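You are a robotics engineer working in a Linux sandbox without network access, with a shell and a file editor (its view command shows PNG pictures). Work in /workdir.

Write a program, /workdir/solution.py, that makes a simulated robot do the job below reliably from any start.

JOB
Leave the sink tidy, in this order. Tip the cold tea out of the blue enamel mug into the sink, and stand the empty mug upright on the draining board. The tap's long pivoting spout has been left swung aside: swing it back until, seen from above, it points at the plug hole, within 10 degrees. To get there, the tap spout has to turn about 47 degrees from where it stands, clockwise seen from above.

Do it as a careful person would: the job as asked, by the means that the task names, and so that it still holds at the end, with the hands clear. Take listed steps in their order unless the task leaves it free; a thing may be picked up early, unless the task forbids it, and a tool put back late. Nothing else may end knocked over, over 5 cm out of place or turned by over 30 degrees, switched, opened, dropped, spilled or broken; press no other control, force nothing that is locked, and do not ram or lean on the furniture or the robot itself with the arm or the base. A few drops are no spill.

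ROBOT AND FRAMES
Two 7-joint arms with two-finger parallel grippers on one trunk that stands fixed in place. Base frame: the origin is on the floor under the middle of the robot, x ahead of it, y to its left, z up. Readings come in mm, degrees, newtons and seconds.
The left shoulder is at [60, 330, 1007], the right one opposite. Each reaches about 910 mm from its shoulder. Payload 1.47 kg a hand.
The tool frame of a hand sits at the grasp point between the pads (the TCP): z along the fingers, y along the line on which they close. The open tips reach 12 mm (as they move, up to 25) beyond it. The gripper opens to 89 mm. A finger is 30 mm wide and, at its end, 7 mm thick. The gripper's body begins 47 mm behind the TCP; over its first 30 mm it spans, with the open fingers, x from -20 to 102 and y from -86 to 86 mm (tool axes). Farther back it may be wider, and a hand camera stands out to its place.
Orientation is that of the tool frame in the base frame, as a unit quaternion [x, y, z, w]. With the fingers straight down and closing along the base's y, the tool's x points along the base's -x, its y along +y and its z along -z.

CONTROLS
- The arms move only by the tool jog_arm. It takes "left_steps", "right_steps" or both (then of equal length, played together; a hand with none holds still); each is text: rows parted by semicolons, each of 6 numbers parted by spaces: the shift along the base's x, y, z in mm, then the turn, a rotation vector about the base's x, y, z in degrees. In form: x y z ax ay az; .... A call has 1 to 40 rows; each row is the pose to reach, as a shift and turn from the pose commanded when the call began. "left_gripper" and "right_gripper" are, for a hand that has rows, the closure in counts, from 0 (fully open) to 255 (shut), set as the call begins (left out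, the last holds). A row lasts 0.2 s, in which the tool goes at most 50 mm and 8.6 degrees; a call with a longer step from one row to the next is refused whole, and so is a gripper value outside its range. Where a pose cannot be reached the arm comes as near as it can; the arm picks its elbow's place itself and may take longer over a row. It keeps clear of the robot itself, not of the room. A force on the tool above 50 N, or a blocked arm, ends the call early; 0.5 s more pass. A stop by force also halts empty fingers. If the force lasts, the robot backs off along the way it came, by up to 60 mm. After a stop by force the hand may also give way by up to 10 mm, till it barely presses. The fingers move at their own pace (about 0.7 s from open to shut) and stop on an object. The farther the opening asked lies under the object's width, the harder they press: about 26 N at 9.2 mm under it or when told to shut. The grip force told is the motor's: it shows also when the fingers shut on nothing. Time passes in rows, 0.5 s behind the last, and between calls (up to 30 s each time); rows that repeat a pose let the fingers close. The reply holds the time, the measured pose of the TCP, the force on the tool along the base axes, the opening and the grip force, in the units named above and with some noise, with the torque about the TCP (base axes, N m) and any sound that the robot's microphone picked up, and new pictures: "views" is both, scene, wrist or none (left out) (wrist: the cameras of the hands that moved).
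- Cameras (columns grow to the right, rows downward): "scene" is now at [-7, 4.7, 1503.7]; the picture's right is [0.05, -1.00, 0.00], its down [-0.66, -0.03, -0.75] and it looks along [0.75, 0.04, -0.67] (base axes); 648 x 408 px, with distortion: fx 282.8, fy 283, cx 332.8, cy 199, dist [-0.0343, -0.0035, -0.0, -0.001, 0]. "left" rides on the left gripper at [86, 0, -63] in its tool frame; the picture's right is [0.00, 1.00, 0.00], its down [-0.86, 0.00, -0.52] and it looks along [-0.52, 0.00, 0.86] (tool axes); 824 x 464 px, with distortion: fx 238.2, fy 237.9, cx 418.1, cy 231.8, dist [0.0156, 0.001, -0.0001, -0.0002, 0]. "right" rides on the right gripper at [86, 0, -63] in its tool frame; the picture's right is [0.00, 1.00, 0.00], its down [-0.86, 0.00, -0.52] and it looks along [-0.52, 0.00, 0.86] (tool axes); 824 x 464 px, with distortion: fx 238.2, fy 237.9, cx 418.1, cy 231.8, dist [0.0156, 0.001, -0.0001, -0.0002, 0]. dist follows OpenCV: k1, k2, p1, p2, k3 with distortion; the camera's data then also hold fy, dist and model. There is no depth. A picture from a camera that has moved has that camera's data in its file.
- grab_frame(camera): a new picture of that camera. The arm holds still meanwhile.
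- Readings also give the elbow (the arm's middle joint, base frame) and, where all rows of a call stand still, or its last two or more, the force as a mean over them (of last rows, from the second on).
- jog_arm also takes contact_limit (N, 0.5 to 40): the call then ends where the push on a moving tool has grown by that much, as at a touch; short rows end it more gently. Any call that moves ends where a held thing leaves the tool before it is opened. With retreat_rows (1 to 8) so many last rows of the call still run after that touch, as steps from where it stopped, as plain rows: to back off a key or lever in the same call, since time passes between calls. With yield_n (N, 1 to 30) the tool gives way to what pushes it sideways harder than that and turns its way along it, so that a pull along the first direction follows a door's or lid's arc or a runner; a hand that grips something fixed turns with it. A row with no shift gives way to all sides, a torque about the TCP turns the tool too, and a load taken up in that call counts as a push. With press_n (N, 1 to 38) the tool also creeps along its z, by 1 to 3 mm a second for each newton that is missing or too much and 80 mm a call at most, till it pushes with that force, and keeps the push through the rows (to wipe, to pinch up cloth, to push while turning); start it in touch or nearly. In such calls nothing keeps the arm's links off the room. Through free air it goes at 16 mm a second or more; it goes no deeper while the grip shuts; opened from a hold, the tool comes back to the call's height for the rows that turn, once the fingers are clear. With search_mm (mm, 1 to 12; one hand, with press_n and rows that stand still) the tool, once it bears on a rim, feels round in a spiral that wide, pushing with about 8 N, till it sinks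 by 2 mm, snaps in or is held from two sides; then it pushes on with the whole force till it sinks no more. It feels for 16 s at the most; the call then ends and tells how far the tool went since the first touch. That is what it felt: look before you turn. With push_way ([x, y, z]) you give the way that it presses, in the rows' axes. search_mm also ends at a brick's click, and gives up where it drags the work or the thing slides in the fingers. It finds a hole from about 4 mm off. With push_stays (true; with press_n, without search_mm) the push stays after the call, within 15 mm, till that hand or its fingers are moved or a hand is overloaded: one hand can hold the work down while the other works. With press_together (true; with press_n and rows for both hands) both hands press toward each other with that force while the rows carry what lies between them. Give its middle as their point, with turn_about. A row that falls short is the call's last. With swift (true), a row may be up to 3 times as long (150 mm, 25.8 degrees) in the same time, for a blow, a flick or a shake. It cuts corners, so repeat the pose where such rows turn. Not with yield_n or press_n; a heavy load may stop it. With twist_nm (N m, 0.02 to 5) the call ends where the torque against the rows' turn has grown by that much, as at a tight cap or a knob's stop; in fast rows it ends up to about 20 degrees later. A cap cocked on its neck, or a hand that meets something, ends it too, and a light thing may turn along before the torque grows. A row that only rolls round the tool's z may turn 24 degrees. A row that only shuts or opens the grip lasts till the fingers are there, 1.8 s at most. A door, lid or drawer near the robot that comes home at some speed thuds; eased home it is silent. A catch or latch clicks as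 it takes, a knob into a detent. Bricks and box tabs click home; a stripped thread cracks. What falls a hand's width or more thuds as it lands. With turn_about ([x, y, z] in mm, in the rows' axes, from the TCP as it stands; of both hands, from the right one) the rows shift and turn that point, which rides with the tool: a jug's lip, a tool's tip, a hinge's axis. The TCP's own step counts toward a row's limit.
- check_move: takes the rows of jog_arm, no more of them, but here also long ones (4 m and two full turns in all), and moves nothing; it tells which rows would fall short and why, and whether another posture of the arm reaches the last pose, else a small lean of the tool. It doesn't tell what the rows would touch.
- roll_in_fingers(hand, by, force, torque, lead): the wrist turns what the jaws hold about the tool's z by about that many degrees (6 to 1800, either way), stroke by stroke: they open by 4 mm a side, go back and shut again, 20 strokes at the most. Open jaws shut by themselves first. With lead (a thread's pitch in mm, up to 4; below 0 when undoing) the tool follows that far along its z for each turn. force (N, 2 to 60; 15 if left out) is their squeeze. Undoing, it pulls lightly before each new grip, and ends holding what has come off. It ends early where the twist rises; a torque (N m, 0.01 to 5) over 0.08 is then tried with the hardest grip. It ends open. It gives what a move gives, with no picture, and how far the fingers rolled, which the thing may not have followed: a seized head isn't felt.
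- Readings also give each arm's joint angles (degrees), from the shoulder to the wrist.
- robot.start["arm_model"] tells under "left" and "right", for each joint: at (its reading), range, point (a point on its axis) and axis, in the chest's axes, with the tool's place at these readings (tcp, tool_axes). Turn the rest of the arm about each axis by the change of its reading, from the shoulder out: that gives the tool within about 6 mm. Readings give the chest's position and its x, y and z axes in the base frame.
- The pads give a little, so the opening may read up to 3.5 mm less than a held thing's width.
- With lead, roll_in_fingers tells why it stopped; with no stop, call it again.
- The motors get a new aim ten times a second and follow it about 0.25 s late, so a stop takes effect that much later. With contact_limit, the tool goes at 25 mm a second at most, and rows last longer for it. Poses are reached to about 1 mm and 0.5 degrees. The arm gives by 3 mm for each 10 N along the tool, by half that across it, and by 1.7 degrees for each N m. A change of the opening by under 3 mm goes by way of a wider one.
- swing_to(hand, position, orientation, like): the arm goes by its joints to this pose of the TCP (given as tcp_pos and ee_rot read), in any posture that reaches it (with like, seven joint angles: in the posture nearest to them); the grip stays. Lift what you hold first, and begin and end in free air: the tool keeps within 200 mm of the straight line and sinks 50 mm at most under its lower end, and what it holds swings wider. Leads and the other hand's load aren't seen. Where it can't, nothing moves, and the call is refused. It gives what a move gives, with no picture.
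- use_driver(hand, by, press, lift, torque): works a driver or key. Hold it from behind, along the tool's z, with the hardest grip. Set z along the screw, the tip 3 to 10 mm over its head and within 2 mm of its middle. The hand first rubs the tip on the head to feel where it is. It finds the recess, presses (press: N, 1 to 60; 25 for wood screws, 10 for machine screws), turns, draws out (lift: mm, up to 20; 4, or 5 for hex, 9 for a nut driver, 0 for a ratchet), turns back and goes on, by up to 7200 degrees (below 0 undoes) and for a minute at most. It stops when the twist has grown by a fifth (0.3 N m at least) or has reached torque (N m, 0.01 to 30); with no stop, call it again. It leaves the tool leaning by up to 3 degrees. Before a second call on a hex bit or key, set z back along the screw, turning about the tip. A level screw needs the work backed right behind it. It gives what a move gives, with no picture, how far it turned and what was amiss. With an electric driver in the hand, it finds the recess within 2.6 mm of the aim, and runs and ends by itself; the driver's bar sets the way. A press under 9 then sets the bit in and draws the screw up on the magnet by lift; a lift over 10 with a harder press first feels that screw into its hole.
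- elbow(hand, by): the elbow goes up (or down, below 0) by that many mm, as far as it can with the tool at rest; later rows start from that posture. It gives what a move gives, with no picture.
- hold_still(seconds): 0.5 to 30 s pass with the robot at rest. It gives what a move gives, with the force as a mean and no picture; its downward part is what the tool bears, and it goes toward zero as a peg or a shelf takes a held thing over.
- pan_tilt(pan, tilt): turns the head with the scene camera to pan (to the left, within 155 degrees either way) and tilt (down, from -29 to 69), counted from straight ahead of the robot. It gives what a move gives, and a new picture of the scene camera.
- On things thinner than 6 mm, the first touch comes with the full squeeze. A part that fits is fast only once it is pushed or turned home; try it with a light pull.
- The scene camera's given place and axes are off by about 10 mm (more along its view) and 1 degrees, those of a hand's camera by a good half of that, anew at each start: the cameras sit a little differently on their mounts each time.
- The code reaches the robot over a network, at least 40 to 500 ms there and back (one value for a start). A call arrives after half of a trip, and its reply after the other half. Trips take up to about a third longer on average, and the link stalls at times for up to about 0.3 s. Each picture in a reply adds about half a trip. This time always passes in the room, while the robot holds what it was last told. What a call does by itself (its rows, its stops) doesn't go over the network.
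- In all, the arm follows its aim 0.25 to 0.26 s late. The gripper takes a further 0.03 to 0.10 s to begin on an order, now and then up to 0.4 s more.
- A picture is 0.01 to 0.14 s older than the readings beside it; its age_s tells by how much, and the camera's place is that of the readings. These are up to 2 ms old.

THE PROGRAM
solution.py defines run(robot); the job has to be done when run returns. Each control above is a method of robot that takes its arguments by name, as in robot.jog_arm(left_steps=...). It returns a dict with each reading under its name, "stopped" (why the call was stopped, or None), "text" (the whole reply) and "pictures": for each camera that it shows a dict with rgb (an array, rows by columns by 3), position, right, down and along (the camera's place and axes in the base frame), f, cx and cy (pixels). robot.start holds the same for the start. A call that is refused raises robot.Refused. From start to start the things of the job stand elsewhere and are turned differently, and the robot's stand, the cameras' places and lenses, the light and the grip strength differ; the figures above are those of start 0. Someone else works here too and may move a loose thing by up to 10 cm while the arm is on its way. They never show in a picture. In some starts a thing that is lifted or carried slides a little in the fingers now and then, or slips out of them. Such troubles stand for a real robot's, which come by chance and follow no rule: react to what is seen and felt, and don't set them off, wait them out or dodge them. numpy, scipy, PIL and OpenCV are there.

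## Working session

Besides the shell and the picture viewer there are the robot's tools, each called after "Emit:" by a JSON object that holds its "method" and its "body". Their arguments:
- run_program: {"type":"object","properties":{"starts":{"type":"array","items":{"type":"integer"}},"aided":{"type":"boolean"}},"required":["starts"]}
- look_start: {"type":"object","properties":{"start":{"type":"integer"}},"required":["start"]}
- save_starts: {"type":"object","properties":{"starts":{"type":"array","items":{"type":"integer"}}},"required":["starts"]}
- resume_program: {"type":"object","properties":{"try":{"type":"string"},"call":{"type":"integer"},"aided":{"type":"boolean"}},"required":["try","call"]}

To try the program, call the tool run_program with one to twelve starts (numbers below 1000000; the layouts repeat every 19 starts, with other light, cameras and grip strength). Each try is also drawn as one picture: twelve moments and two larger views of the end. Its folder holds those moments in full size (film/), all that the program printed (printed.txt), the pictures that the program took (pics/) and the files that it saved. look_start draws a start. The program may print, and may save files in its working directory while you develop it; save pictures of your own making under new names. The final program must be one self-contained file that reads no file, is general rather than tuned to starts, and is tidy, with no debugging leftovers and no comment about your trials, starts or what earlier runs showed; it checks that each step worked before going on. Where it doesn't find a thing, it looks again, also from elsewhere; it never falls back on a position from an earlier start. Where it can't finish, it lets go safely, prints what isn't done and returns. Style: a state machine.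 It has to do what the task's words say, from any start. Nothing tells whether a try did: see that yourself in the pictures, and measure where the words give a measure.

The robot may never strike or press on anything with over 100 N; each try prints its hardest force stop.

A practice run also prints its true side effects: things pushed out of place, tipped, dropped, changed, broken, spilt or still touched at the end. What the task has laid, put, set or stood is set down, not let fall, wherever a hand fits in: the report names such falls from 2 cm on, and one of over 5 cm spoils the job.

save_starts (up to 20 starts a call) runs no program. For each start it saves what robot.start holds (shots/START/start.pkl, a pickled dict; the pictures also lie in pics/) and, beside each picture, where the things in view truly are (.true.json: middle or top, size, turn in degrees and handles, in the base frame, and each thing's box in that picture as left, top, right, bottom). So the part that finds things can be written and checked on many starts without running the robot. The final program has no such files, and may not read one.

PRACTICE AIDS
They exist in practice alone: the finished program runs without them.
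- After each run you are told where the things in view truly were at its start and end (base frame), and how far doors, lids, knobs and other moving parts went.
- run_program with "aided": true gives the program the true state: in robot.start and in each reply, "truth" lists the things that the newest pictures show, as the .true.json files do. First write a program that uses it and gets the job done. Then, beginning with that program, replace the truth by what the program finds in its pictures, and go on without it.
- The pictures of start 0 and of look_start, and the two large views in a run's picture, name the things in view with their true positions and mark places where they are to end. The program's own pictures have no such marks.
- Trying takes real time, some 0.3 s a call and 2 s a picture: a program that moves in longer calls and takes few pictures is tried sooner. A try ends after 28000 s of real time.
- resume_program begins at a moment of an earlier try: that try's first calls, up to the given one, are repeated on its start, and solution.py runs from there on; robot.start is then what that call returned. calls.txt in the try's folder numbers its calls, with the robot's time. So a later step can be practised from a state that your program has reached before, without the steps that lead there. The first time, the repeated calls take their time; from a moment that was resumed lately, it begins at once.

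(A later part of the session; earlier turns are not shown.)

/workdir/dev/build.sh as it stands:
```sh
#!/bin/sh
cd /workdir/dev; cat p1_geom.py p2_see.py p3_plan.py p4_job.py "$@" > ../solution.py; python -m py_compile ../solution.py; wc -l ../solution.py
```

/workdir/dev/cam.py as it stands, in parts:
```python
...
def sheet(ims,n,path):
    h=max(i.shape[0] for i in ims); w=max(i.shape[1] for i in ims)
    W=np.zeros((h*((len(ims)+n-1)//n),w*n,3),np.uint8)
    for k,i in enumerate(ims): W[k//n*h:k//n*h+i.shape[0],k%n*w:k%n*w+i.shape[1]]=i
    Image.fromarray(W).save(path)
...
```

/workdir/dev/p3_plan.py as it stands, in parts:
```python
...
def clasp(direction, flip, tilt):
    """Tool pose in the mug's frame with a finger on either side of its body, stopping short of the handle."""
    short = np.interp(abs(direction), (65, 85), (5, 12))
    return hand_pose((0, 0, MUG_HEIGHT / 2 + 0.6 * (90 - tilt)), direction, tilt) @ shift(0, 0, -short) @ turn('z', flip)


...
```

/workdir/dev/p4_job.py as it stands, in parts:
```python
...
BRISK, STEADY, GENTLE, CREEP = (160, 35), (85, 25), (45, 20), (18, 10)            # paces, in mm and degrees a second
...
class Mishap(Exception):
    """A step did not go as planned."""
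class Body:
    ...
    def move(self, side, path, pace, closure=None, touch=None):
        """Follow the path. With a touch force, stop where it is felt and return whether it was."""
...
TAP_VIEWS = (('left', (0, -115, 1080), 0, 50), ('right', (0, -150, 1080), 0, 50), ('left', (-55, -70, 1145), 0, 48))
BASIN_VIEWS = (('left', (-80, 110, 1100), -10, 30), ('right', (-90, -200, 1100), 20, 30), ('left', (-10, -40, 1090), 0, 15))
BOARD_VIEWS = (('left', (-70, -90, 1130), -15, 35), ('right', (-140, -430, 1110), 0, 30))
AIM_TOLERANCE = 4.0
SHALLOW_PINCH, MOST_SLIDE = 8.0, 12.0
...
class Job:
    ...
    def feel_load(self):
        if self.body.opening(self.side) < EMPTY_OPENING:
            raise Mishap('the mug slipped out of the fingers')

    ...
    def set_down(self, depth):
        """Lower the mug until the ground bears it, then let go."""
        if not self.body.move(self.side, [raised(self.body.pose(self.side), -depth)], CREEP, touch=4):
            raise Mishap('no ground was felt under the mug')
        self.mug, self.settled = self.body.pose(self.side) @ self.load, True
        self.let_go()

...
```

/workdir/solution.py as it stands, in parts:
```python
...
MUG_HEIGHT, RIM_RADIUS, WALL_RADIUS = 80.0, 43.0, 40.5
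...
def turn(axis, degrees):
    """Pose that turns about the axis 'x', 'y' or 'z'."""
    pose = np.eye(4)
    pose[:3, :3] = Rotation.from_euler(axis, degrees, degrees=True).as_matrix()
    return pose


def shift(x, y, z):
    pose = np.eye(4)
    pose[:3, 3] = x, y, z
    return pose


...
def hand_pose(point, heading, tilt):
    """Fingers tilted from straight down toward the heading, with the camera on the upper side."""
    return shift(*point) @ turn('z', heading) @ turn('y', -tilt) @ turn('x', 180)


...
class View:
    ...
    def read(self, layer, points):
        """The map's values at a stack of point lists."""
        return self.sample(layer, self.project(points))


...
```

```bash
cd /workdir/runs; grep -v truth 031_start18/trace.txt | sed -n '10,50p' | cut -c1-165; echo; grep -A22 FALL 031_start0/trace.txt | cut -c1-165
```

```text
       plan_grasp #5 left margin 36 slant 20 facing -21  cpu 2.4
       find_mug #6 [700.2 183.4 680. ] local [ 64.4  37.1 640. ] handle 2 lean 0 axis 0 [1.17, 0.22, -0.22, 0.0] cpu 1.7
       find_mug #7 [700.5 181.  680. ] local [ 64.8  36.8 640. ] handle -5 lean 0 axis 0 [1.05, 0.25, -0.22, 0.0] cpu 1.6
  34.7 == PICK_UP
       touch False [671.7 148.6 700.4] left [ 0.3  0.2 -0.4] [-0.2, -0.7, 0.8]
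       find_held_mug #8 [701.8 180.1 679.2] lean 1 depth 19 slant 19 moved 4 w 46.5 [0.88, 0.48] cpu 0.5
  42.2 == CHECK_HOLD
       find_held_mug #9 [701.1 178.  701.3] lean 2 depth 18 slant 22 moved 8 w 9.8 [0.91, 0.67] cpu 0.6
  42.2 == POUR
       find_held_mug #10 [547.6  94.1 738. ] lean 5 depth 4 slant 17 moved 19 w 9.4 [0.89, 0.74] cpu 0.6
  46.9 == CHECK_HOLD
       find_held_mug #11 [548.1  94.5 737.6] lean 5 depth 3 slant 17 moved 2 w 9.4 [0.88, 0.72] cpu 0.5
The mug needs a new grip.
  46.9 == STAND_IN_BASIN
       find_held_mug #12 [565.6 251.2 716.6] lean 2 depth 7 slant 17 moved 6 w 9.4 [0.89, 0.74] cpu 0.6
       touch True [542.  218.7 712.3] left [ -0.3   0.  -23.8] [-0.1, 0.0, -1.5]
  61.1 == FIND_MUG
       find_mug #13 [566.1 252.4 680. ] local [-69.6 107.7 640. ] handle -3 lean 0 axis 0 [1.01, -0.04, 0.1, 0.06] cpu 1.1
  68.7 == REACH
       plan_grasp #13 left margin 33 slant 20 facing -18  cpu 1.3
       find_mug #14 [567.1 253.6 680. ] local [-68.6 109.4 640. ] handle -5 lean 0 axis 0 [1.18, 0.09, -0.23, 0.01] cpu 1.7
       find_mug #15 [567.9 254.8 680. ] local [-67.8 110.5 640. ] handle -5 lean 0 axis 0 [1.04, 0.15, -0.23, 0.0] cpu 1.7
  83.7 == PICK_UP
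       touch False [564.8 290.1 700. ] left [-1.6  0.2 -0. ] [0.7, -0.5, 0.4]
       find_held_mug #16 [570.  256.  680.4] lean 2 depth 20 slant 18 moved 4 w 47.0 [0.81, 0.48] cpu 0.6
  91.4 == CHECK_HOLD
       find_held_mug #17 [572.1 256.  703. ] lean 2 depth 19 slant 22 moved 6 w 9.3 [0.88, 0.56] cpu 0.5
  91.4 == POUR
       find_held_mug #18 [569.8 260.6 790.8] lean 1 depth 20 slant 22 moved 2 w 9.3 [0.93, 0.59] cpu 0.6
 109.5 == CHECK_HOLD
       find_held_mug #19 [568.5 258.9 792.3] lean 3 depth 20 slant 19 moved 5 w 9.3 [0.87, 0.45] cpu 0.6
       shows_tea #19 False 0.00  cpu 0.0
 109.5 == STAND_ON_BOARD
       find_held_mug #20 [ 518.1 -297.3  875.2] lean 1 depth 20 slant 20 moved 1 w 9.3 [0.88, 0.46] cpu 0.4
       FALL
STAND_ON_BOARD: injected fall
 125.9 == RECOVER
 132.3 == FIND_MUG
       find_mug #21 None [0.35, -0.03, 0.38, 0.45] cpu 1.1
       find_mug #22 [ 515.  -285.8  834. ] local [-120.1 -425.1  794. ] handle -23 lean 0 axis 0 [0.26, -0.06, 1.33, 0.75] cpu 1.1
 143.5 == REACH

       FALL
STAND_ON_BOARD: injected fall
  92.2 == RECOVER
  99.1 == FIND_MUG
       truth [509.0, -258.0, 834.0] 152.0 0
       find_mug #13 [ 531.9 -244.9  834. ] local [ -97.7 -454.7  794. ] handle 70 lean 0 axis 0 [0.35, -0.03, 0.86, 0.25] cpu 1.6
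 103.3 == REACH
       plan_grasp #13 left margin 30 slant 20 facing -50  cpu 2.0
       truth [472.0, -312.0, 834.0] 152.0 0
       find_mug #14 [ 475.9 -305.9  834. ] local [-133.8 -506.7  794. ] handle 157 lean 0 axis 0 [0.15, 0.31, 1.0, 0.36] cpu 1.3
The mug is not as it was seen before.
 116.0 == REACH
       plan_grasp #14 right margin 30 slant 20 facing -8  cpu 2.3
       truth [469.0, -317.0, 834.0] 152.0 0
       find_mug #15 [ 467.3 -316.6  834. ] local [-142.4 -517.5  794. ] handle 157 lean 0 axis 0 [0.03, -0.04, 0.97, 0.31] cpu 1.6
       truth [469.0, -317.0, 834.0] 152.0 0
       find_mug #16 [ 470.3 -313.   834. ] local [-142.3 -518.2  794. ] handle 138 lean 0 axis 0 [0.17, 0.02, 0.91, 0.31] cpu 1.4
 136.1 == PICK_UP
       touch False [ 477.9 -359.5  853.7] left [-0.7  0.2  0.3] [0.0, 0.9, -0.5]
       truth [469.0, -317.0, 834.0] 152.0 0
       find_held_mug #17 [ 466.7 -317.8  835.2] lean 2 depth 21 slant 22 moved 4 w 46.7 [0.74, 0.45] cpu 0.4
 144.3 == CHECK_HOLD
       truth [472.0, -316.0, 858.0] 148.0 1
```

```bash
cd /workdir/dev; export OMP_NUM_THREADS=1; sed -n 57p p3_plan.py; sed -n 93p p4_job.py; python - <<'E'
def sub(f,*pairs):
    s=open(f).read()
    for a,b in pairs:
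        assert s.count(a)==1,(f,a,s.count(a)); s=s.replace(a,b)
    open(f,'w').write(s)
sub('p3_plan.py',("""    return hand_pose((0, 0, MUG_HEIGHT / 2 + 0.6 * (90 - tilt)), direction, tilt) @ shift(0, 0, -short) @ turn('z', flip)
""","""    middle = 0, 0, MUG_HEIGHT / 2 + 0.6 * (90 - tilt)
    return hand_pose(middle, direction, tilt) @ shift(0, 0, -short) @ turn('z', flip)
"""))
sub('p4_job.py',("""BASIN_VIEWS = (('left', (-80, 110, 1100), -10, 30), ('right', (-90, -200, 1100), 20, 30), ('left', (-10, -40, 1090), 0, 15))
""","""BASIN_VIEWS = (('left', (-80, 110, 1100), -10, 30), ('right', (-90, -200, 1100), 20, 30),
               ('left', (-10, -40, 1090), 0, 15))
"""))
E
./build.sh; for f in p1_geom p2_see p3_plan p4_job; do cp $f.py $f.v2; done; grep -n -i -E "trace|debug|pickle|open\(|truth|start[0-9]|TODO|dev" ../solution.py; grep -n -B3 -A1 "^# -----" ../solution.py | cut -c1-110 | head -60; sed -n '/^class Job/,/steps that several/p' ../solution.py
```

```text
    return hand_pose((0, 0, MUG_HEIGHT / 2 + 0.6 * (90 - tilt)), direction, tilt) @ shift(0, 0, -short) @ turn('z', flip)
BASIN_VIEWS = (('left', (-80, 110, 1100), -10, 30), ('right', (-90, -200, 1100), 20, 30), ('left', (-10, -40, 1090), 0, 15))
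1200 ../solution.py
12-import numpy as np
13-from scipy.spatial.transform import Rotation
14-
15:# ------------------------------------------------------------------------ dimensions
16-# The sink unit. Its frame lies on the floor under the plug hole, x toward the wall.
--
51-    + [[0, 0, -165, 50], [0, 0, -205, 42], [0, 0, -247, 43], [-42, 0, -98, 25], [86, 0, -63, 26], [58, 0, -
52-    float)
53-
54:# ------------------------------------------------------------------------ poses
55-
--
138-    return list(itertools.product(*choices))
139-
140-
141:# ------------------------------------------------------------------------ the room and the arms
142-MUG_OUTLINE = np.r_[ring(RIM_RADIUS, MUG_HEIGHT, 8), ring(WALL_RADIUS, 0, 8), HANDLE_LINE[2:7:2]]
--
264-        return least, joints
265-
266-
267:# ------------------------------------------------------------------------ seeing
268-# The least scores that count as a find.
--
557-    return view.read(view.tea, apply(mug[None], points)).mean() > TEA_SEEN
558-
559-
560:# ------------------------------------------------------------------------ planning
561-PINCH_RADIUS = 36.0
--
808-    return paths[np.argmax(np.minimum(arm.rate(joints, paths, sink)[0], AMPLE) - costs)]
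809-
810-
811:# ------------------------------------------------------------------------ the robot
812-SIDES = ('right', 'left')
--
896-        self.mount_errors[side] = find_mount_error([before, (self.look(side), self.pose(side))])
897-
898-
899:# ------------------------------------------------------------------------ the job
900-HEAD_VIEWS = ((0, 42), (15, 50), (-15, 35), (35, 42), (-35, 42))      # pan and tilt
class Job:
    """The state machine. Each state has a method of its name, which returns the next state."""

    def __init__(self, robot):
        self.body = Body(robot)
        self.troubles = (Mishap, robot.Refused)
        self.sink = self.mug = None
        self.side = self.load = None             # the hand that takes the mug, and the mug's pose in its tool frame
        self.holding = self.settled = False      # the mug is in the fingers; it was last set down, not lost
        self.emptied = self.placed = self.aimed = False
        self.visits = collections.Counter()

    def run(self):
        state = State.SURVEY
        while state is not State.END:
            self.visits[state] += 1
            if self.visits[state] > MOST_VISITS * (2 if state is State.CHECK_HOLD else 1):
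                state = State.RETIRE
            try:
                state = getattr(self, state.name.lower())()
            except self.troubles as trouble:
                print(f'{state.name}: {trouble}')
                state = State.RECOVER

    # ---- states
    def survey(self):
        """Find the sink with the head camera, then its exact place and the spout with a hand's."""
        for side in SIDES:
            self.body.park_and_calibrate(side)
        for pan, tilt in HEAD_VIEWS:
            self.sink = find_sink(self.body.look_round(pan, tilt))
            if self.sink is not None and self.locate_tap():
                return State.FIND_MUG
        print('The sink and its tap were not found.')
        return State.RETIRE

    def find_mug(self):
        """Look for the mug, from another viewpoint after each mishap, and see whether it stands where it should."""
        was_on_board = self.mug is not None and self.sink.inside_basin(self.mug[:3, 3]) < 0
        first, then = (BOARD_VIEWS, BASIN_VIEWS) if was_on_board else (BASIN_VIEWS, BOARD_VIEWS)
        skip = self.visits[State.RECOVER] % len(first)
        for view in self.views(first[skip:] + first[:skip] + then):
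            mug = find_mug(view, self.sink, self.mug)
            if mug is not None:
                self.mug = mug
                on_board = mug[2, 3] > BOARD_Z - 10 and self.sink.inside_board(mug[:3, 3]) > WALL_RADIUS
                self.placed = self.emptied and self.settled and on_board and lean(mug) < 10
                if not self.placed:
                    return State.REACH
                return State.RETIRE if self.aimed else State.CHECK_SPOUT
        self.placed = False
        raise Mishap('the mug was not found')

    def reach(self):
        """Bring the open fingers just over the mug, and check twice from there that it hasn't moved."""
        self.aimed = False
        self.stow(*SIDES)
        plan = plan_grasp(self.body.arms, self.body.all_joints(), self.sink, self.mug, not self.emptied)
        if plan is None:
            raise Mishap('there is no room to grip the mug')
        self.side, self.load = plan.side, np.linalg.inv(plan.path[-1]) @ self.mug
        self.body.move(self.side, plan.path[:-1], BRISK, self.astride())
        for _ in range(2):
            mug = find_mug(self.body.look(self.side), self.sink, self.mug)
            if mug is None:
                raise Mishap('the mug was lost from sight')
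            if displacement(self.mug, unrolled(mug, self.mug)) > 18 or mug[:3, 0] @ self.mug[:3, 0] < 0.9:
                print('The mug is not as it was seen before.')
                self.mug = mug
                return State.REACH
            self.mug = unrolled(mug, self.mug)
            self.body.move(self.side, [self.mug @ np.linalg.inv(self.load) @ shift(0, 0, -NEAR)], GENTLE)
        return State.PICK_UP

    def pick_up(self):
        """Lower the fingers astride the mug, shut them and lift it off the ground."""
        blocked = self.body.move(self.side, [self.mug @ np.linalg.inv(self.load)], CREEP, touch=6)
        if is_clasp(self.load) or (not blocked and self.sees_rim_in_fingers()):
            self.body.grip(self.side, SHUT)
            self.holding = self.body.opening(self.side) > EMPTY_OPENING
        if not self.holding:
            self.let_go()
            raise Mishap('the fingers missed the mug')
        self.settled = False
        self.body.move(self.side, [raised(self.body.pose(self.side), LIFT)], GENTLE)
        return State.CHECK_HOLD

    def check_hold(self):
        """See how the mug hangs in the fingers and whether tea is left in it."""
        if is_clasp(self.load):
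            return State.TURN_ROUND
        depth_before = pinch_depth(self.load)
        view = self.look_at_load()
        mug, depth = self.body.pose(self.side) @ self.load, pinch_depth(self.load)
        self.emptied = self.emptied and not shows_tea(view, mug)
        if depth < depth_before - MOST_SLIDE and displacement(self.mug, mug) < 1.5 * LIFT and lean(mug) < 12:
            print('The mug slid as it was lifted.')
            return State.PUT_BACK
        if lean(mug) > 45 or (depth < SHALLOW_PINCH and self.visits[State.STAND_IN_BASIN] < MOST_REGRIPS):
            print('The mug needs a new grip.')
            return State.STAND_IN_BASIN
        return State.STAND_ON_BOARD if self.emptied else State.POUR

    def put_back(self):
        """Set the mug down where it was, to take hold of it anew."""
        self.set_down(2 * LIFT)
        return State.FIND_MUG

    def turn_round(self):
        """Lay the fallen mug down where its rim can be pinched."""
        plan = plan_turning(self.body.arms[self.side], self.body.joints(self.side), self.sink, self.load)
        if plan is None:
            return State.PUT_BACK
        self.body.move(self.side, plan.path, STEADY)
        self.feel_load()
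        self.set_down(2 * LIFT)
        return State.FIND_MUG

    def pour(self):
        """Tip the mug over the basin, let it drain and bring it upright again."""
        planned = self.load
        plan = plan_pour(self.body.arms[self.side], self.body.joints(self.side), self.sink, planned)
        if plan is None:
            return State.STAND_IN_BASIN
        self.body.move(self.side, plan.path[:2], STEADY)
        self.look_at_load()
        deep_enough = pinch_depth(self.load) > min(pinch_depth(planned) - 5, SHALLOW_PINCH)
        if deep_enough and displacement(planned, self.load) < 18:
            self.body.move(self.side, plan.path[2:], STEADY)
            self.body.wait(2)
            self.body.move(self.side, plan.path[-2:0:-1], STEADY)
            self.emptied = True
        return State.CHECK_HOLD

    def stand_in_basin(self):
        """Stand the mug in the open part of the basin, to take hold of it anew."""
        return State.FIND_MUG if self.stand(on_board=False) else State.RETIRE

    def stand_on_board(self):
        """Stand the empty mug on the draining board; a grip that doesn't reach there is changed in the basin."""
        return State.FIND_MUG if self.stand(on_board=True) else State.STAND_IN_BASIN

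    def check_spout(self):
        """Measure where the spout points; once it is right, the mug gets a last look."""
        if not self.locate_tap():
            raise Mishap('the spout was not found')
        self.aimed = abs(wrap(self.sink.spout_bearing - self.sink.plug_bearing())) < AIM_TOLERANCE
        return State.FIND_MUG if self.aimed else State.SWING_SPOUT

    def swing_spout(self):
        """Lead the spout round between loosely closed fingers."""
        self.stow(*SIDES)
        plan = plan_swing(self.body.arms, self.body.all_joints(), self.sink)
        if plan is None:
            raise Mishap('the spout is out of reach')
        side, (above, astride, *arc, _) = plan.side, plan.path
        self.body.move(side, [above], BRISK, ASTRIDE_SPOUT)
        if not self.body.move(side, [astride], GENTLE, touch=6):
            self.body.grip(side, AROUND_SPOUT)
            self.body.move(side, arc, GENTLE, touch=15)
            self.body.grip(side, ASTRIDE_SPOUT)
        self.body.move(side, [raised(self.body.pose(side), 70)], GENTLE)
        self.sink.spout_bearing = facing(self.body.pose(side)) + 180
        return State.CHECK_SPOUT

    def recover(self):
        """After a mishap, go on with the mug if it is still held, or else stand back and look again."""
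        self.body.wait(1)
        self.holding = self.holding and self.body.opening(self.side) > EMPTY_OPENING
        if self.holding:
            return State.CHECK_HOLD
        self.stow(*SIDES[::-1])
        return State.SURVEY if self.sink is None or self.sink.spout_bearing is None else State.FIND_MUG

    def retire(self):
        """Put down what is still held, take the hands clear and tell what isn't done."""
        for put_down in (lambda: self.stand(on_board=False), lambda: self.set_down(300)):
            with contextlib.suppress(*self.troubles):
                if self.holding:
                    put_down()
        for side in SIDES:
            with contextlib.suppress(*self.troubles):
                if not (self.holding and side == self.side):
                    self.stow(side)
        steps = (('emptying the mug', self.emptied), ('standing it on the draining board', self.placed),
                 ('swinging the spout over the plug hole', self.aimed))
        undone = [name for name, done in steps if not done]
        print('Not done: ' + '; '.join(undone) + '.' if undone else 'The sink is tidy.')
        return State.END

    # ---- steps that several states share
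```

```bash
cd /workdir/dev; python - <<'E'
def sub(f,*pairs):
    s=open(f).read()
    for a,b in pairs:
        assert s.count(a)==1,(f,a,s.count(a)); s=s.replace(a,b)
    open(f,'w').write(s)
sub('p4_job.py',("""        self.body.move(self.side, plan.path, STEADY)
        self.feel_load()
""","""        self.body.move(self.side, plan.path, STEADY)
"""),("""            raise Mishap('no ground was felt under the mug')
""","""            raise Mishap('no ground was felt under the mug')
        self.feel_load()
"""))
sub('p1_geom.py',("""    float)

# ------------------------------------------------------------------------ poses


def turn""","""    float)


# ------------------------------------------------------------------------ poses
def turn"""))
E
./build.sh; cp p4_job.py p4_job.v2; cp p1_geom.py p1_geom.v2; md5sum ../solution.py
```

```text
1199 ../solution.py
c33f72eebeae3ef63415828fcc52fd10  ../solution.py
```

Emit:
{"method": "run_program", "body": {"starts": [143,144,145,146,147,148,149,150,151,152,153,154]}}

```text
start 143: the program ran to its end; ended at 140 s after 55 calls; force stops 0; side effects: none; picture: runs/032_start143/film.png
truly, at the start (base frame, mm): enamel mug middle [539.0, 13.0, 680.0], turned -165.0 degrees; steel sink middle [697.0, 25.0, 762.0], turned -90.0 degrees; draining board top [625.0, -305.0, 794.0], turned -90.0 degrees; tap spout middle [795.0, 42.0, 961.0], turned to 40.0 degrees (shut 0.0, open 40.0)
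truly, at the end (base frame, mm): enamel mug middle [567.0, -246.0, 834.0], turned -139.0 degrees; steel sink middle [697.0, 25.0, 762.0], turned -90.0 degrees; draining board top [625.0, -305.0, 794.0], turned -90.0 degrees; tap spout middle [805.0, 105.0, 961.0], turned to -4.2 degrees (shut 0.0, open 40.0)
truly, parts that move: tap spout turns from 0 (shut) to 40 (open) degrees: 40 at the start, -4.2 to 40 on the way, -4.2 at the end; tap lever turns from 0 (shut) to 80 (open) degrees: -0 at the start, -0 to -0 on the way, -0 at the end; sink drawer slides from 0 (shut) to 330 (open) mm: 0 at the start, 0 to 0 on the way, 0 at the end; centre sink door turns from 0 (shut) to 100 (open) degrees: 0 at the start, 0 to 0 on the way, 0 at the end; hand gel pump slides from 0 (shut) to 12 (open) mm: -0 at the start, -0 to -0 on the way, -0 at the end; foam soap pump slides from 0 (shut) to 14 (open) mm: -0 at the start, -0 to -0 on the way, -0 at the end
The sink is tidy.

start 144: the program ran to its end; ended at 127 s after 56 calls; force stops 0; side effects: none; picture: runs/032_start144/film.png
truly, at the start (base frame, mm): enamel mug middle [763.0, 194.0, 680.0], turned 72.0 degrees; steel sink middle [647.0, 75.0, 762.0], turned -90.0 degrees; draining board top [575.0, -255.0, 794.0], turned -90.0 degrees; tap spout middle [745.0, 92.0, 961.0], turned to 40.0 degrees (shut 0.0, open 40.0)
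truly, at the end (base frame, mm): enamel mug middle [587.0, -246.0, 834.0], turned 39.0 degrees; steel sink middle [647.0, 75.0, 762.0], turned -90.0 degrees; draining board top [575.0, -255.0, 794.0], turned -90.0 degrees; tap spout middle [756.0, 155.0, 961.0], turned to -4.3 degrees (shut 0.0, open 40.0)
truly, parts that move: tap spout turns from 0 (shut) to 40 (open) degrees: 40 at the start, -4.3 to 40 on the way, -4.3 at the end; tap lever turns from 0 (shut) to 80 (open) degrees: -0 at the start, -0 to -0 on the way, -0 at the end; sink drawer slides from 0 (shut) to 330 (open) mm: 0 at the start, 0 to 0 on the way, 0 at the end; hand gel pump slides from 0 (shut) to 12 (open) mm: -0 at the start, -0 to -0 on the way, -0 at the end; foam soap pump slides from 0 (shut) to 14 (open) mm: -0 at the start, -0 to -0 on the way, -0 at the end
The sink is tidy.

start 145: the program ran to its end; ended at 133 s after 57 calls; force stops 0; side effects: none; picture: runs/032_start145/film.png
truly, at the start (base frame, mm): enamel mug middle [519.0, 118.0, 680.0], turned 164.0 degrees; steel sink middle [647.0, 75.0, 762.0], turned -90.0 degrees; draining board top [575.0, -255.0, 794.0], turned -90.0 degrees; tap spout middle [745.0, 92.0, 961.0], turned to 40.0 degrees (shut 0.0, open 40.0)
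truly, at the end (base frame, mm): enamel mug middle [573.0, -247.0, 834.0], turned 114.0 degrees; steel sink middle [647.0, 75.0, 762.0], turned -90.0 degrees; draining board top [575.0, -255.0, 794.0], turned -90.0 degrees; tap spout middle [756.0, 156.0, 961.0], turned to -4.9 degrees (shut 0.0, open 40.0)
truly, parts that move: tap spout turns from 0 (shut) to 40 (open) degrees: 40 at the start, -4.9 to 40 on the way, -4.9 at the end; tap lever turns from 0 (shut) to 80 (open) degrees: -0 at the start, -0 to -0 on the way, -0 at the end; sink drawer slides from 0 (shut) to 330 (open) mm: 0 at the start, 0 to 0 on the way, 0 at the end; centre sink door turns from 0 (shut) to 100 (open) degrees: 0 at the start, 0 to 0 on the way, 0 at the end; foam soap pump slides from 0 (shut) to 14 (open) mm: -0 at the start, -0 to -0 on the way, -0 at the end; hand gel pump slides from 0 (shut) to 12 (open) mm: -0 at the start, -0 to -0 on the way, -0 at the end
The sink is tidy.

start 146: the program ran to its end; ended at 156 s after 62 calls; force stops 0; side effects: none; picture: runs/032_start146/film.png
truly, at the start (base frame, mm): enamel mug middle [672.0, 6.0, 680.0], turned -21.0 degrees; steel sink middle [697.0, 75.0, 762.0], turned -90.0 degrees; draining board top [625.0, -255.0, 794.0], turned -90.0 degrees; tap spout middle [795.0, 92.0, 961.0], turned to 40.0 degrees (shut 0.0, open 40.0)
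truly, at the end (base frame, mm): enamel mug middle [632.0, -227.0, 834.0], turned -57.0 degrees; steel sink middle [697.0, 75.0, 762.0], turned -90.0 degrees; draining board top [625.0, -255.0, 794.0], turned -90.0 degrees; tap spout middle [806.0, 157.0, 961.0], turned to -5.2 degrees (shut 0.0, open 40.0)
truly, parts that move: tap spout turns from 0 (shut) to 40 (open) degrees: 40 at the start, -5.2 to 40 on the way, -5.2 at the end; tap lever turns from 0 (shut) to 80 (open) degrees: -0 at the start, -0 to -0 on the way, -0 at the end; sink drawer slides from 0 (shut) to 330 (open) mm: 0 at the start, 0 to 0 on the way, 0 at the end; centre sink door turns from 0 (shut) to 100 (open) degrees: 0 at the start, 0 to 0 on the way, 0 at the end; hand gel pump slides from 0 (shut) to 12 (open) mm: -0 at the start, -0 to -0 on the way, -0 at the end; foam soap pump slides from 0 (shut) to 14 (open) mm: -0 at the start, -0 to -0 on the way, -0 at the end
The mug is not as it was seen before.
The sink is tidy.

start 147: the program ran to its end; ended at 135 s after 55 calls; force stops 0; side effects: none; picture: runs/032_start147/film.png
truly, at the start (base frame, mm): enamel mug middle [781.0, 109.0, 680.0], turned -169.0 degrees; steel sink middle [697.0, 25.0, 762.0], turned -90.0 degrees; draining board top [625.0, -305.0, 794.0], turned -90.0 degrees; tap spout middle [795.0, 42.0, 961.0], turned to 40.0 degrees (shut 0.0, open 40.0)
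truly, at the end (base frame, mm): enamel mug middle [572.0, -264.0, 834.0], turned 149.0 degrees; steel sink middle [697.0, 25.0, 762.0], turned -90.0 degrees; draining board top [625.0, -305.0, 794.0], turned -90.0 degrees; tap spout middle [807.0, 107.0, 961.0], turned to -5.6 degrees (shut 0.0, open 40.0)
truly, parts that move: tap spout turns from 0 (shut) to 40 (open) degrees: 40 at the start, -5.6 to 40 on the way, -5.6 at the end; tap lever turns from 0 (shut) to 80 (open) degrees: -0 at the start, -0 to -0 on the way, -0 at the end; sink drawer slides from 0 (shut) to 330 (open) mm: 0 at the start, 0 to 0 on the way, 0 at the end; hand gel pump slides from 0 (shut) to 12 (open) mm: -0 at the start, -0 to -0 on the way, -0 at the end; foam soap pump slides from 0 (shut) to 14 (open) mm: -0 at the start, -0 to -0 on the way, -0 at the end
The sink is tidy.

start 148: the program ran to its end; ended at 178 s after 74 calls; force stops 0; side effects: none; picture: runs/032_start148/film.png
truly, at the start (base frame, mm): enamel mug middle [726.0, 159.0, 680.0], turned -64.0 degrees; steel sink middle [597.0, 25.0, 762.0], turned -90.0 degrees; draining board top [525.0, -305.0, 794.0], turned -90.0 degrees; tap spout middle [695.0, 42.0, 961.0], turned to 40.0 degrees (shut 0.0, open 40.0)
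truly, at the end (base frame, mm): enamel mug middle [492.0, -289.0, 834.0], turned -75.0 degrees; steel sink middle [597.0, 25.0, 762.0], turned -90.0 degrees; draining board top [525.0, -305.0, 794.0], turned -90.0 degrees; tap spout middle [706.0, 105.0, 961.0], turned to -4.3 degrees (shut 0.0, open 40.0)
truly, parts that move: tap spout turns from 0 (shut) to 40 (open) degrees: 40 at the start, -4.3 to 40 on the way, -4.3 at the end; tap lever turns from 0 (shut) to 80 (open) degrees: -0 at the start, -0 to -0 on the way, -0 at the end; sink drawer slides from 0 (shut) to 330 (open) mm: 0 at the start, 0 to 0 on the way, 0 at the end; hand gel pump slides from 0 (shut) to 12 (open) mm: -0 at the start, -0 to -0 on the way, -0 at the end; foam soap pump slides from 0 (shut) to 14 (open) mm: -0 at the start, -0 to -0 on the way, -0 at the end
The mug slid as it was lifted.
The sink is tidy.

start 149: the program ran to its end; ended at 134 s after 54 calls; force stops 0; side effects: none; picture: runs/032_start149/film.png
truly, at the start (base frame, mm): enamel mug middle [627.0, 71.0, 680.0], turned 127.0 degrees; steel sink middle [647.0, -25.0, 762.0], turned -90.0 degrees; draining board top [575.0, -355.0, 794.0], turned -90.0 degrees; tap spout middle [745.0, -8.0, 961.0], turned to 40.0 degrees (shut 0.0, open 40.0)
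truly, at the end (base frame, mm): enamel mug middle [504.0, -271.0, 834.0], turned 83.0 degrees; steel sink middle [647.0, -25.0, 762.0], turned -90.0 degrees; draining board top [575.0, -355.0, 794.0], turned -90.0 degrees; tap spout middle [756.0, 56.0, 961.0], turned to -4.8 degrees (shut 0.0, open 40.0)
truly, parts that move: tap spout turns from 0 (shut) to 40 (open) degrees: 40 at the start, -4.8 to 40 on the way, -4.8 at the end; tap lever turns from 0 (shut) to 80 (open) degrees: -0 at the start, -0 to -0 on the way, -0 at the end; sink drawer slides from 0 (shut) to 330 (open) mm: 0 at the start, 0 to 0 on the way, 0 at the end; centre sink door turns from 0 (shut) to 100 (open) degrees: 0 at the start, 0 to 0 on the way, 0 at the end; hand gel pump slides from 0 (shut) to 12 (open) mm: -0 at the start, -0 to -0 on the way, -0 at the end; foam soap pump slides from 0 (shut) to 14 (open) mm: -0 at the start, -0 to -0 on the way, -0 at the end
The sink is tidy.

start 150: the program ran to its end; ended at 132 s after 54 calls; force stops 0; side effects: none; picture: runs/032_start150/film.png
truly, at the start (base frame, mm): enamel mug middle [651.0, 275.0, 680.0], turned 100.0 degrees; steel sink middle [647.0, 25.0, 762.0], turned -90.0 degrees; draining board top [575.0, -305.0, 794.0], turned -90.0 degrees; tap spout middle [745.0, 42.0, 961.0], turned to 40.0 degrees (shut 0.0, open 40.0)
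truly, at the end (base frame, mm): enamel mug middle [547.0, -231.0, 834.0], turned 53.0 degrees; steel sink middle [647.0, 25.0, 762.0], turned -90.0 degrees; draining board top [575.0, -305.0, 794.0], turned -90.0 degrees; tap spout middle [755.0, 105.0, 961.0], turned to -3.9 degrees (shut 0.0, open 40.0)
truly, parts that move: tap spout turns from 0 (shut) to 40 (open) degrees: 40 at the start, -3.9 to 40 on the way, -3.9 at the end; tap lever turns from 0 (shut) to 80 (open) degrees: -0 at the start, -0 to -0 on the way, -0 at the end; sink drawer slides from 0 (shut) to 330 (open) mm: 0 at the start, 0 to 0 on the way, 0 at the end; hand gel pump slides from 0 (shut) to 12 (open) mm: -0 at the start, -0 to -0 on the way, -0 at the end; foam soap pump slides from 0 (shut) to 14 (open) mm: -0 at the start, -0 to -0 on the way, -0 at the end
The sink is tidy.

start 151: the program ran to its end; ended at 125 s after 54 calls; force stops 0; side effects: none; picture: runs/032_start151/film.png
truly, at the start (base frame, mm): enamel mug middle [699.0, 184.0, 680.0], turned -4.0 degrees; steel sink middle [647.0, -25.0, 762.0], turned -90.0 degrees; draining board top [575.0, -355.0, 794.0], turned -90.0 degrees; tap spout middle [745.0, -8.0, 961.0], turned to 40.0 degrees (shut 0.0, open 40.0)
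truly, at the end (base frame, mm): enamel mug middle [506.0, -297.0, 834.0], turned -61.0 degrees; steel sink middle [647.0, -25.0, 762.0], turned -90.0 degrees; draining board top [575.0, -355.0, 794.0], turned -90.0 degrees; tap spout middle [755.0, 55.0, 961.0], turned to -4.2 degrees (shut 0.0, open 40.0)
truly, parts that move: tap spout turns from 0 (shut) to 40 (open) degrees: 40 at the start, -4.2 to 40 on the way, -4.2 at the end; tap lever turns from 0 (shut) to 80 (open) degrees: -0 at the start, -0 to -0 on the way, -0 at the end; hand gel pump slides from 0 (shut) to 12 (open) mm: -0 at the start, -0 to -0 on the way, -0 at the end; sink drawer slides from 0 (shut) to 330 (open) mm: 0 at the start, 0 to 0 on the way, 0 at the end; foam soap pump slides from 0 (shut) to 14 (open) mm: -0 at the start, -0 to -0 on the way, -0 at the end
The sink is tidy.

start 152: the program ran to its end; ended at 139 s after 55 calls; force stops 0; side effects: none; picture: runs/032_start152/film.png
truly, at the start (base frame, mm): enamel mug middle [737.0, 24.0, 680.0], turned -168.0 degrees; steel sink middle [647.0, 25.0, 762.0], turned -90.0 degrees; draining board top [575.0, -305.0, 794.0], turned -90.0 degrees; tap spout middle [745.0, 42.0, 961.0], turned to 40.0 degrees (shut 0.0, open 40.0)
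truly, at the end (base frame, mm): enamel mug middle [532.0, -271.0, 834.0], turned 151.0 degrees; steel sink middle [647.0, 25.0, 762.0], turned -90.0 degrees; draining board top [575.0, -305.0, 794.0], turned -90.0 degrees; tap spout middle [755.0, 104.0, 961.0], turned to -3.5 degrees (shut 0.0, open 40.0)
truly, parts that move: tap spout turns from 0 (shut) to 40 (open) degrees: 40 at the start, -3.5 to 40 on the way, -3.5 at the end; tap lever turns from 0 (shut) to 80 (open) degrees: -0 at the start, -0 to -0 on the way, -0 at the end; sink drawer slides from 0 (shut) to 330 (open) mm: 0 at the start, 0 to 0 on the way, 0 at the end; hand gel pump slides from 0 (shut) to 12 (open) mm: -0 at the start, -0 to -0 on the way, -0 at the end; foam soap pump slides from 0 (shut) to 14 (open) mm: -0 at the start, -0 to -0 on the way, -0 at the end
The sink is tidy.

start 153: the program ran to its end; ended at 156 s after 57 calls; force stops 0; side effects: none; picture: runs/032_start153/film.png
truly, at the start (base frame, mm): enamel mug middle [678.0, 94.0, 680.0], turned -14.0 degrees; steel sink middle [647.0, 75.0, 762.0], turned -90.0 degrees; draining board top [575.0, -255.0, 794.0], turned -90.0 degrees; tap spout middle [745.0, 92.0, 961.0], turned to 40.0 degrees (shut 0.0, open 40.0)
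truly, at the end (base frame, mm): enamel mug middle [554.0, -236.0, 834.0], turned -50.0 degrees; steel sink middle [647.0, 75.0, 762.0], turned -90.0 degrees; draining board top [575.0, -255.0, 794.0], turned -90.0 degrees; tap spout middle [756.0, 156.0, 961.0], turned to -5.1 degrees (shut 0.0, open 40.0)
truly, parts that move: tap spout turns from 0 (shut) to 40 (open) degrees: 40 at the start, -5.1 to 40.1 on the way, -5.1 at the end; tap lever turns from 0 (shut) to 80 (open) degrees: -0 at the start, -0 to -0 on the way, -0 at the end; sink drawer slides from 0 (shut) to 330 (open) mm: 0 at the start, 0 to 0 on the way, 0 at the end; hand gel pump slides from 0 (shut) to 12 (open) mm: -0 at the start, -0 to -0 on the way, -0 at the end; foam soap pump slides from 0 (shut) to 14 (open) mm: -0 at the start, -0 to -0 on the way, -0 at the end
The sink is tidy.

start 154: the program ran to its end; ended at 136 s after 54 calls; force stops 0; side effects: none; picture: runs/032_start154/film.png
truly, at the start (base frame, mm): enamel mug middle [483.0, 250.0, 680.0], turned 3.0 degrees; steel sink middle [647.0, 25.0, 762.0], turned -90.0 degrees; draining board top [575.0, -305.0, 794.0], turned -90.0 degrees; tap spout middle [745.0, 42.0, 961.0], turned to 40.0 degrees (shut 0.0, open 40.0)
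truly, at the end (base frame, mm): enamel mug middle [585.0, -319.0, 834.0], turned -45.0 degrees; steel sink middle [647.0, 25.0, 762.0], turned -90.0 degrees; draining board top [575.0, -305.0, 794.0], turned -90.0 degrees; tap spout middle [756.0, 107.0, 961.0], turned to -5.2 degrees (shut 0.0, open 40.0)
truly, parts that move: tap spout turns from 0 (shut) to 40 (open) degrees: 40 at the start, -5.2 to 40 on the way, -5.2 at the end; tap lever turns from 0 (shut) to 80 (open) degrees: -0 at the start, -0 to -0 on the way, -0 at the end; stickered sink door turns from 0 (shut) to 88 (open) degrees: 0 at the start, 0 to 0 on the way, 0 at the end; centre sink door turns from 0 (shut) to 100 (open) degrees: 0 at the start, 0 to 0 on the way, 0 at the end; sink drawer slides from 0 (shut) to 330 (open) mm: 0 at the start, 0 to 0 on the way, 0 at the end; hand gel pump slides from 0 (shut) to 12 (open) mm: -0 at the start, -0 to -0 on the way, -0 at the end; foam soap pump slides from 0 (shut) to 14 (open) mm: -0 at the start, -0 to -0 on the way, -0 at the end
The sink is tidy.
```

```bash
cd /workdir/dev; cat > sheet.py <<'E'
import sys,glob,cv2,numpy as np
rows=[]
for d in sorted(glob.glob(f'/workdir/runs/{sys.argv[1]}_*')):
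    p=sorted(glob.glob(d+'/pics/*.png'))[-1]; im=cv2.imread(p)
    im=cv2.resize(im[20:330,230:824],(420,219),interpolation=cv2.INTER_AREA)
    cv2.putText(im,d.split('start')[-1],(4,18),0,.6,(0,255,255),2); rows.append(im)
while len(rows)%3: rows.append(rows[0]*0)
cv2.imwrite('/tmp/sheet.png',np.vstack([np.hstack(rows[i:i+3]) for i in range(0,len(rows),3)]))
E
python sheet.py 032; ls ../runs/032_start146/pics | grep png | tr '\n' ' '
```

```text
000_left.png 000_right.png 000_scene.png 002_right.png 004_right.png 007_left.png 009_left.png 010_scene.png 012_left.png 015_left.png 019_left.png 025_left.png 027_left.png 031_left.png 035_left.png 038_left.png 044_left.png 048_left.png 059_left.png 061_left.png 076_left.png 080_left.png 
```

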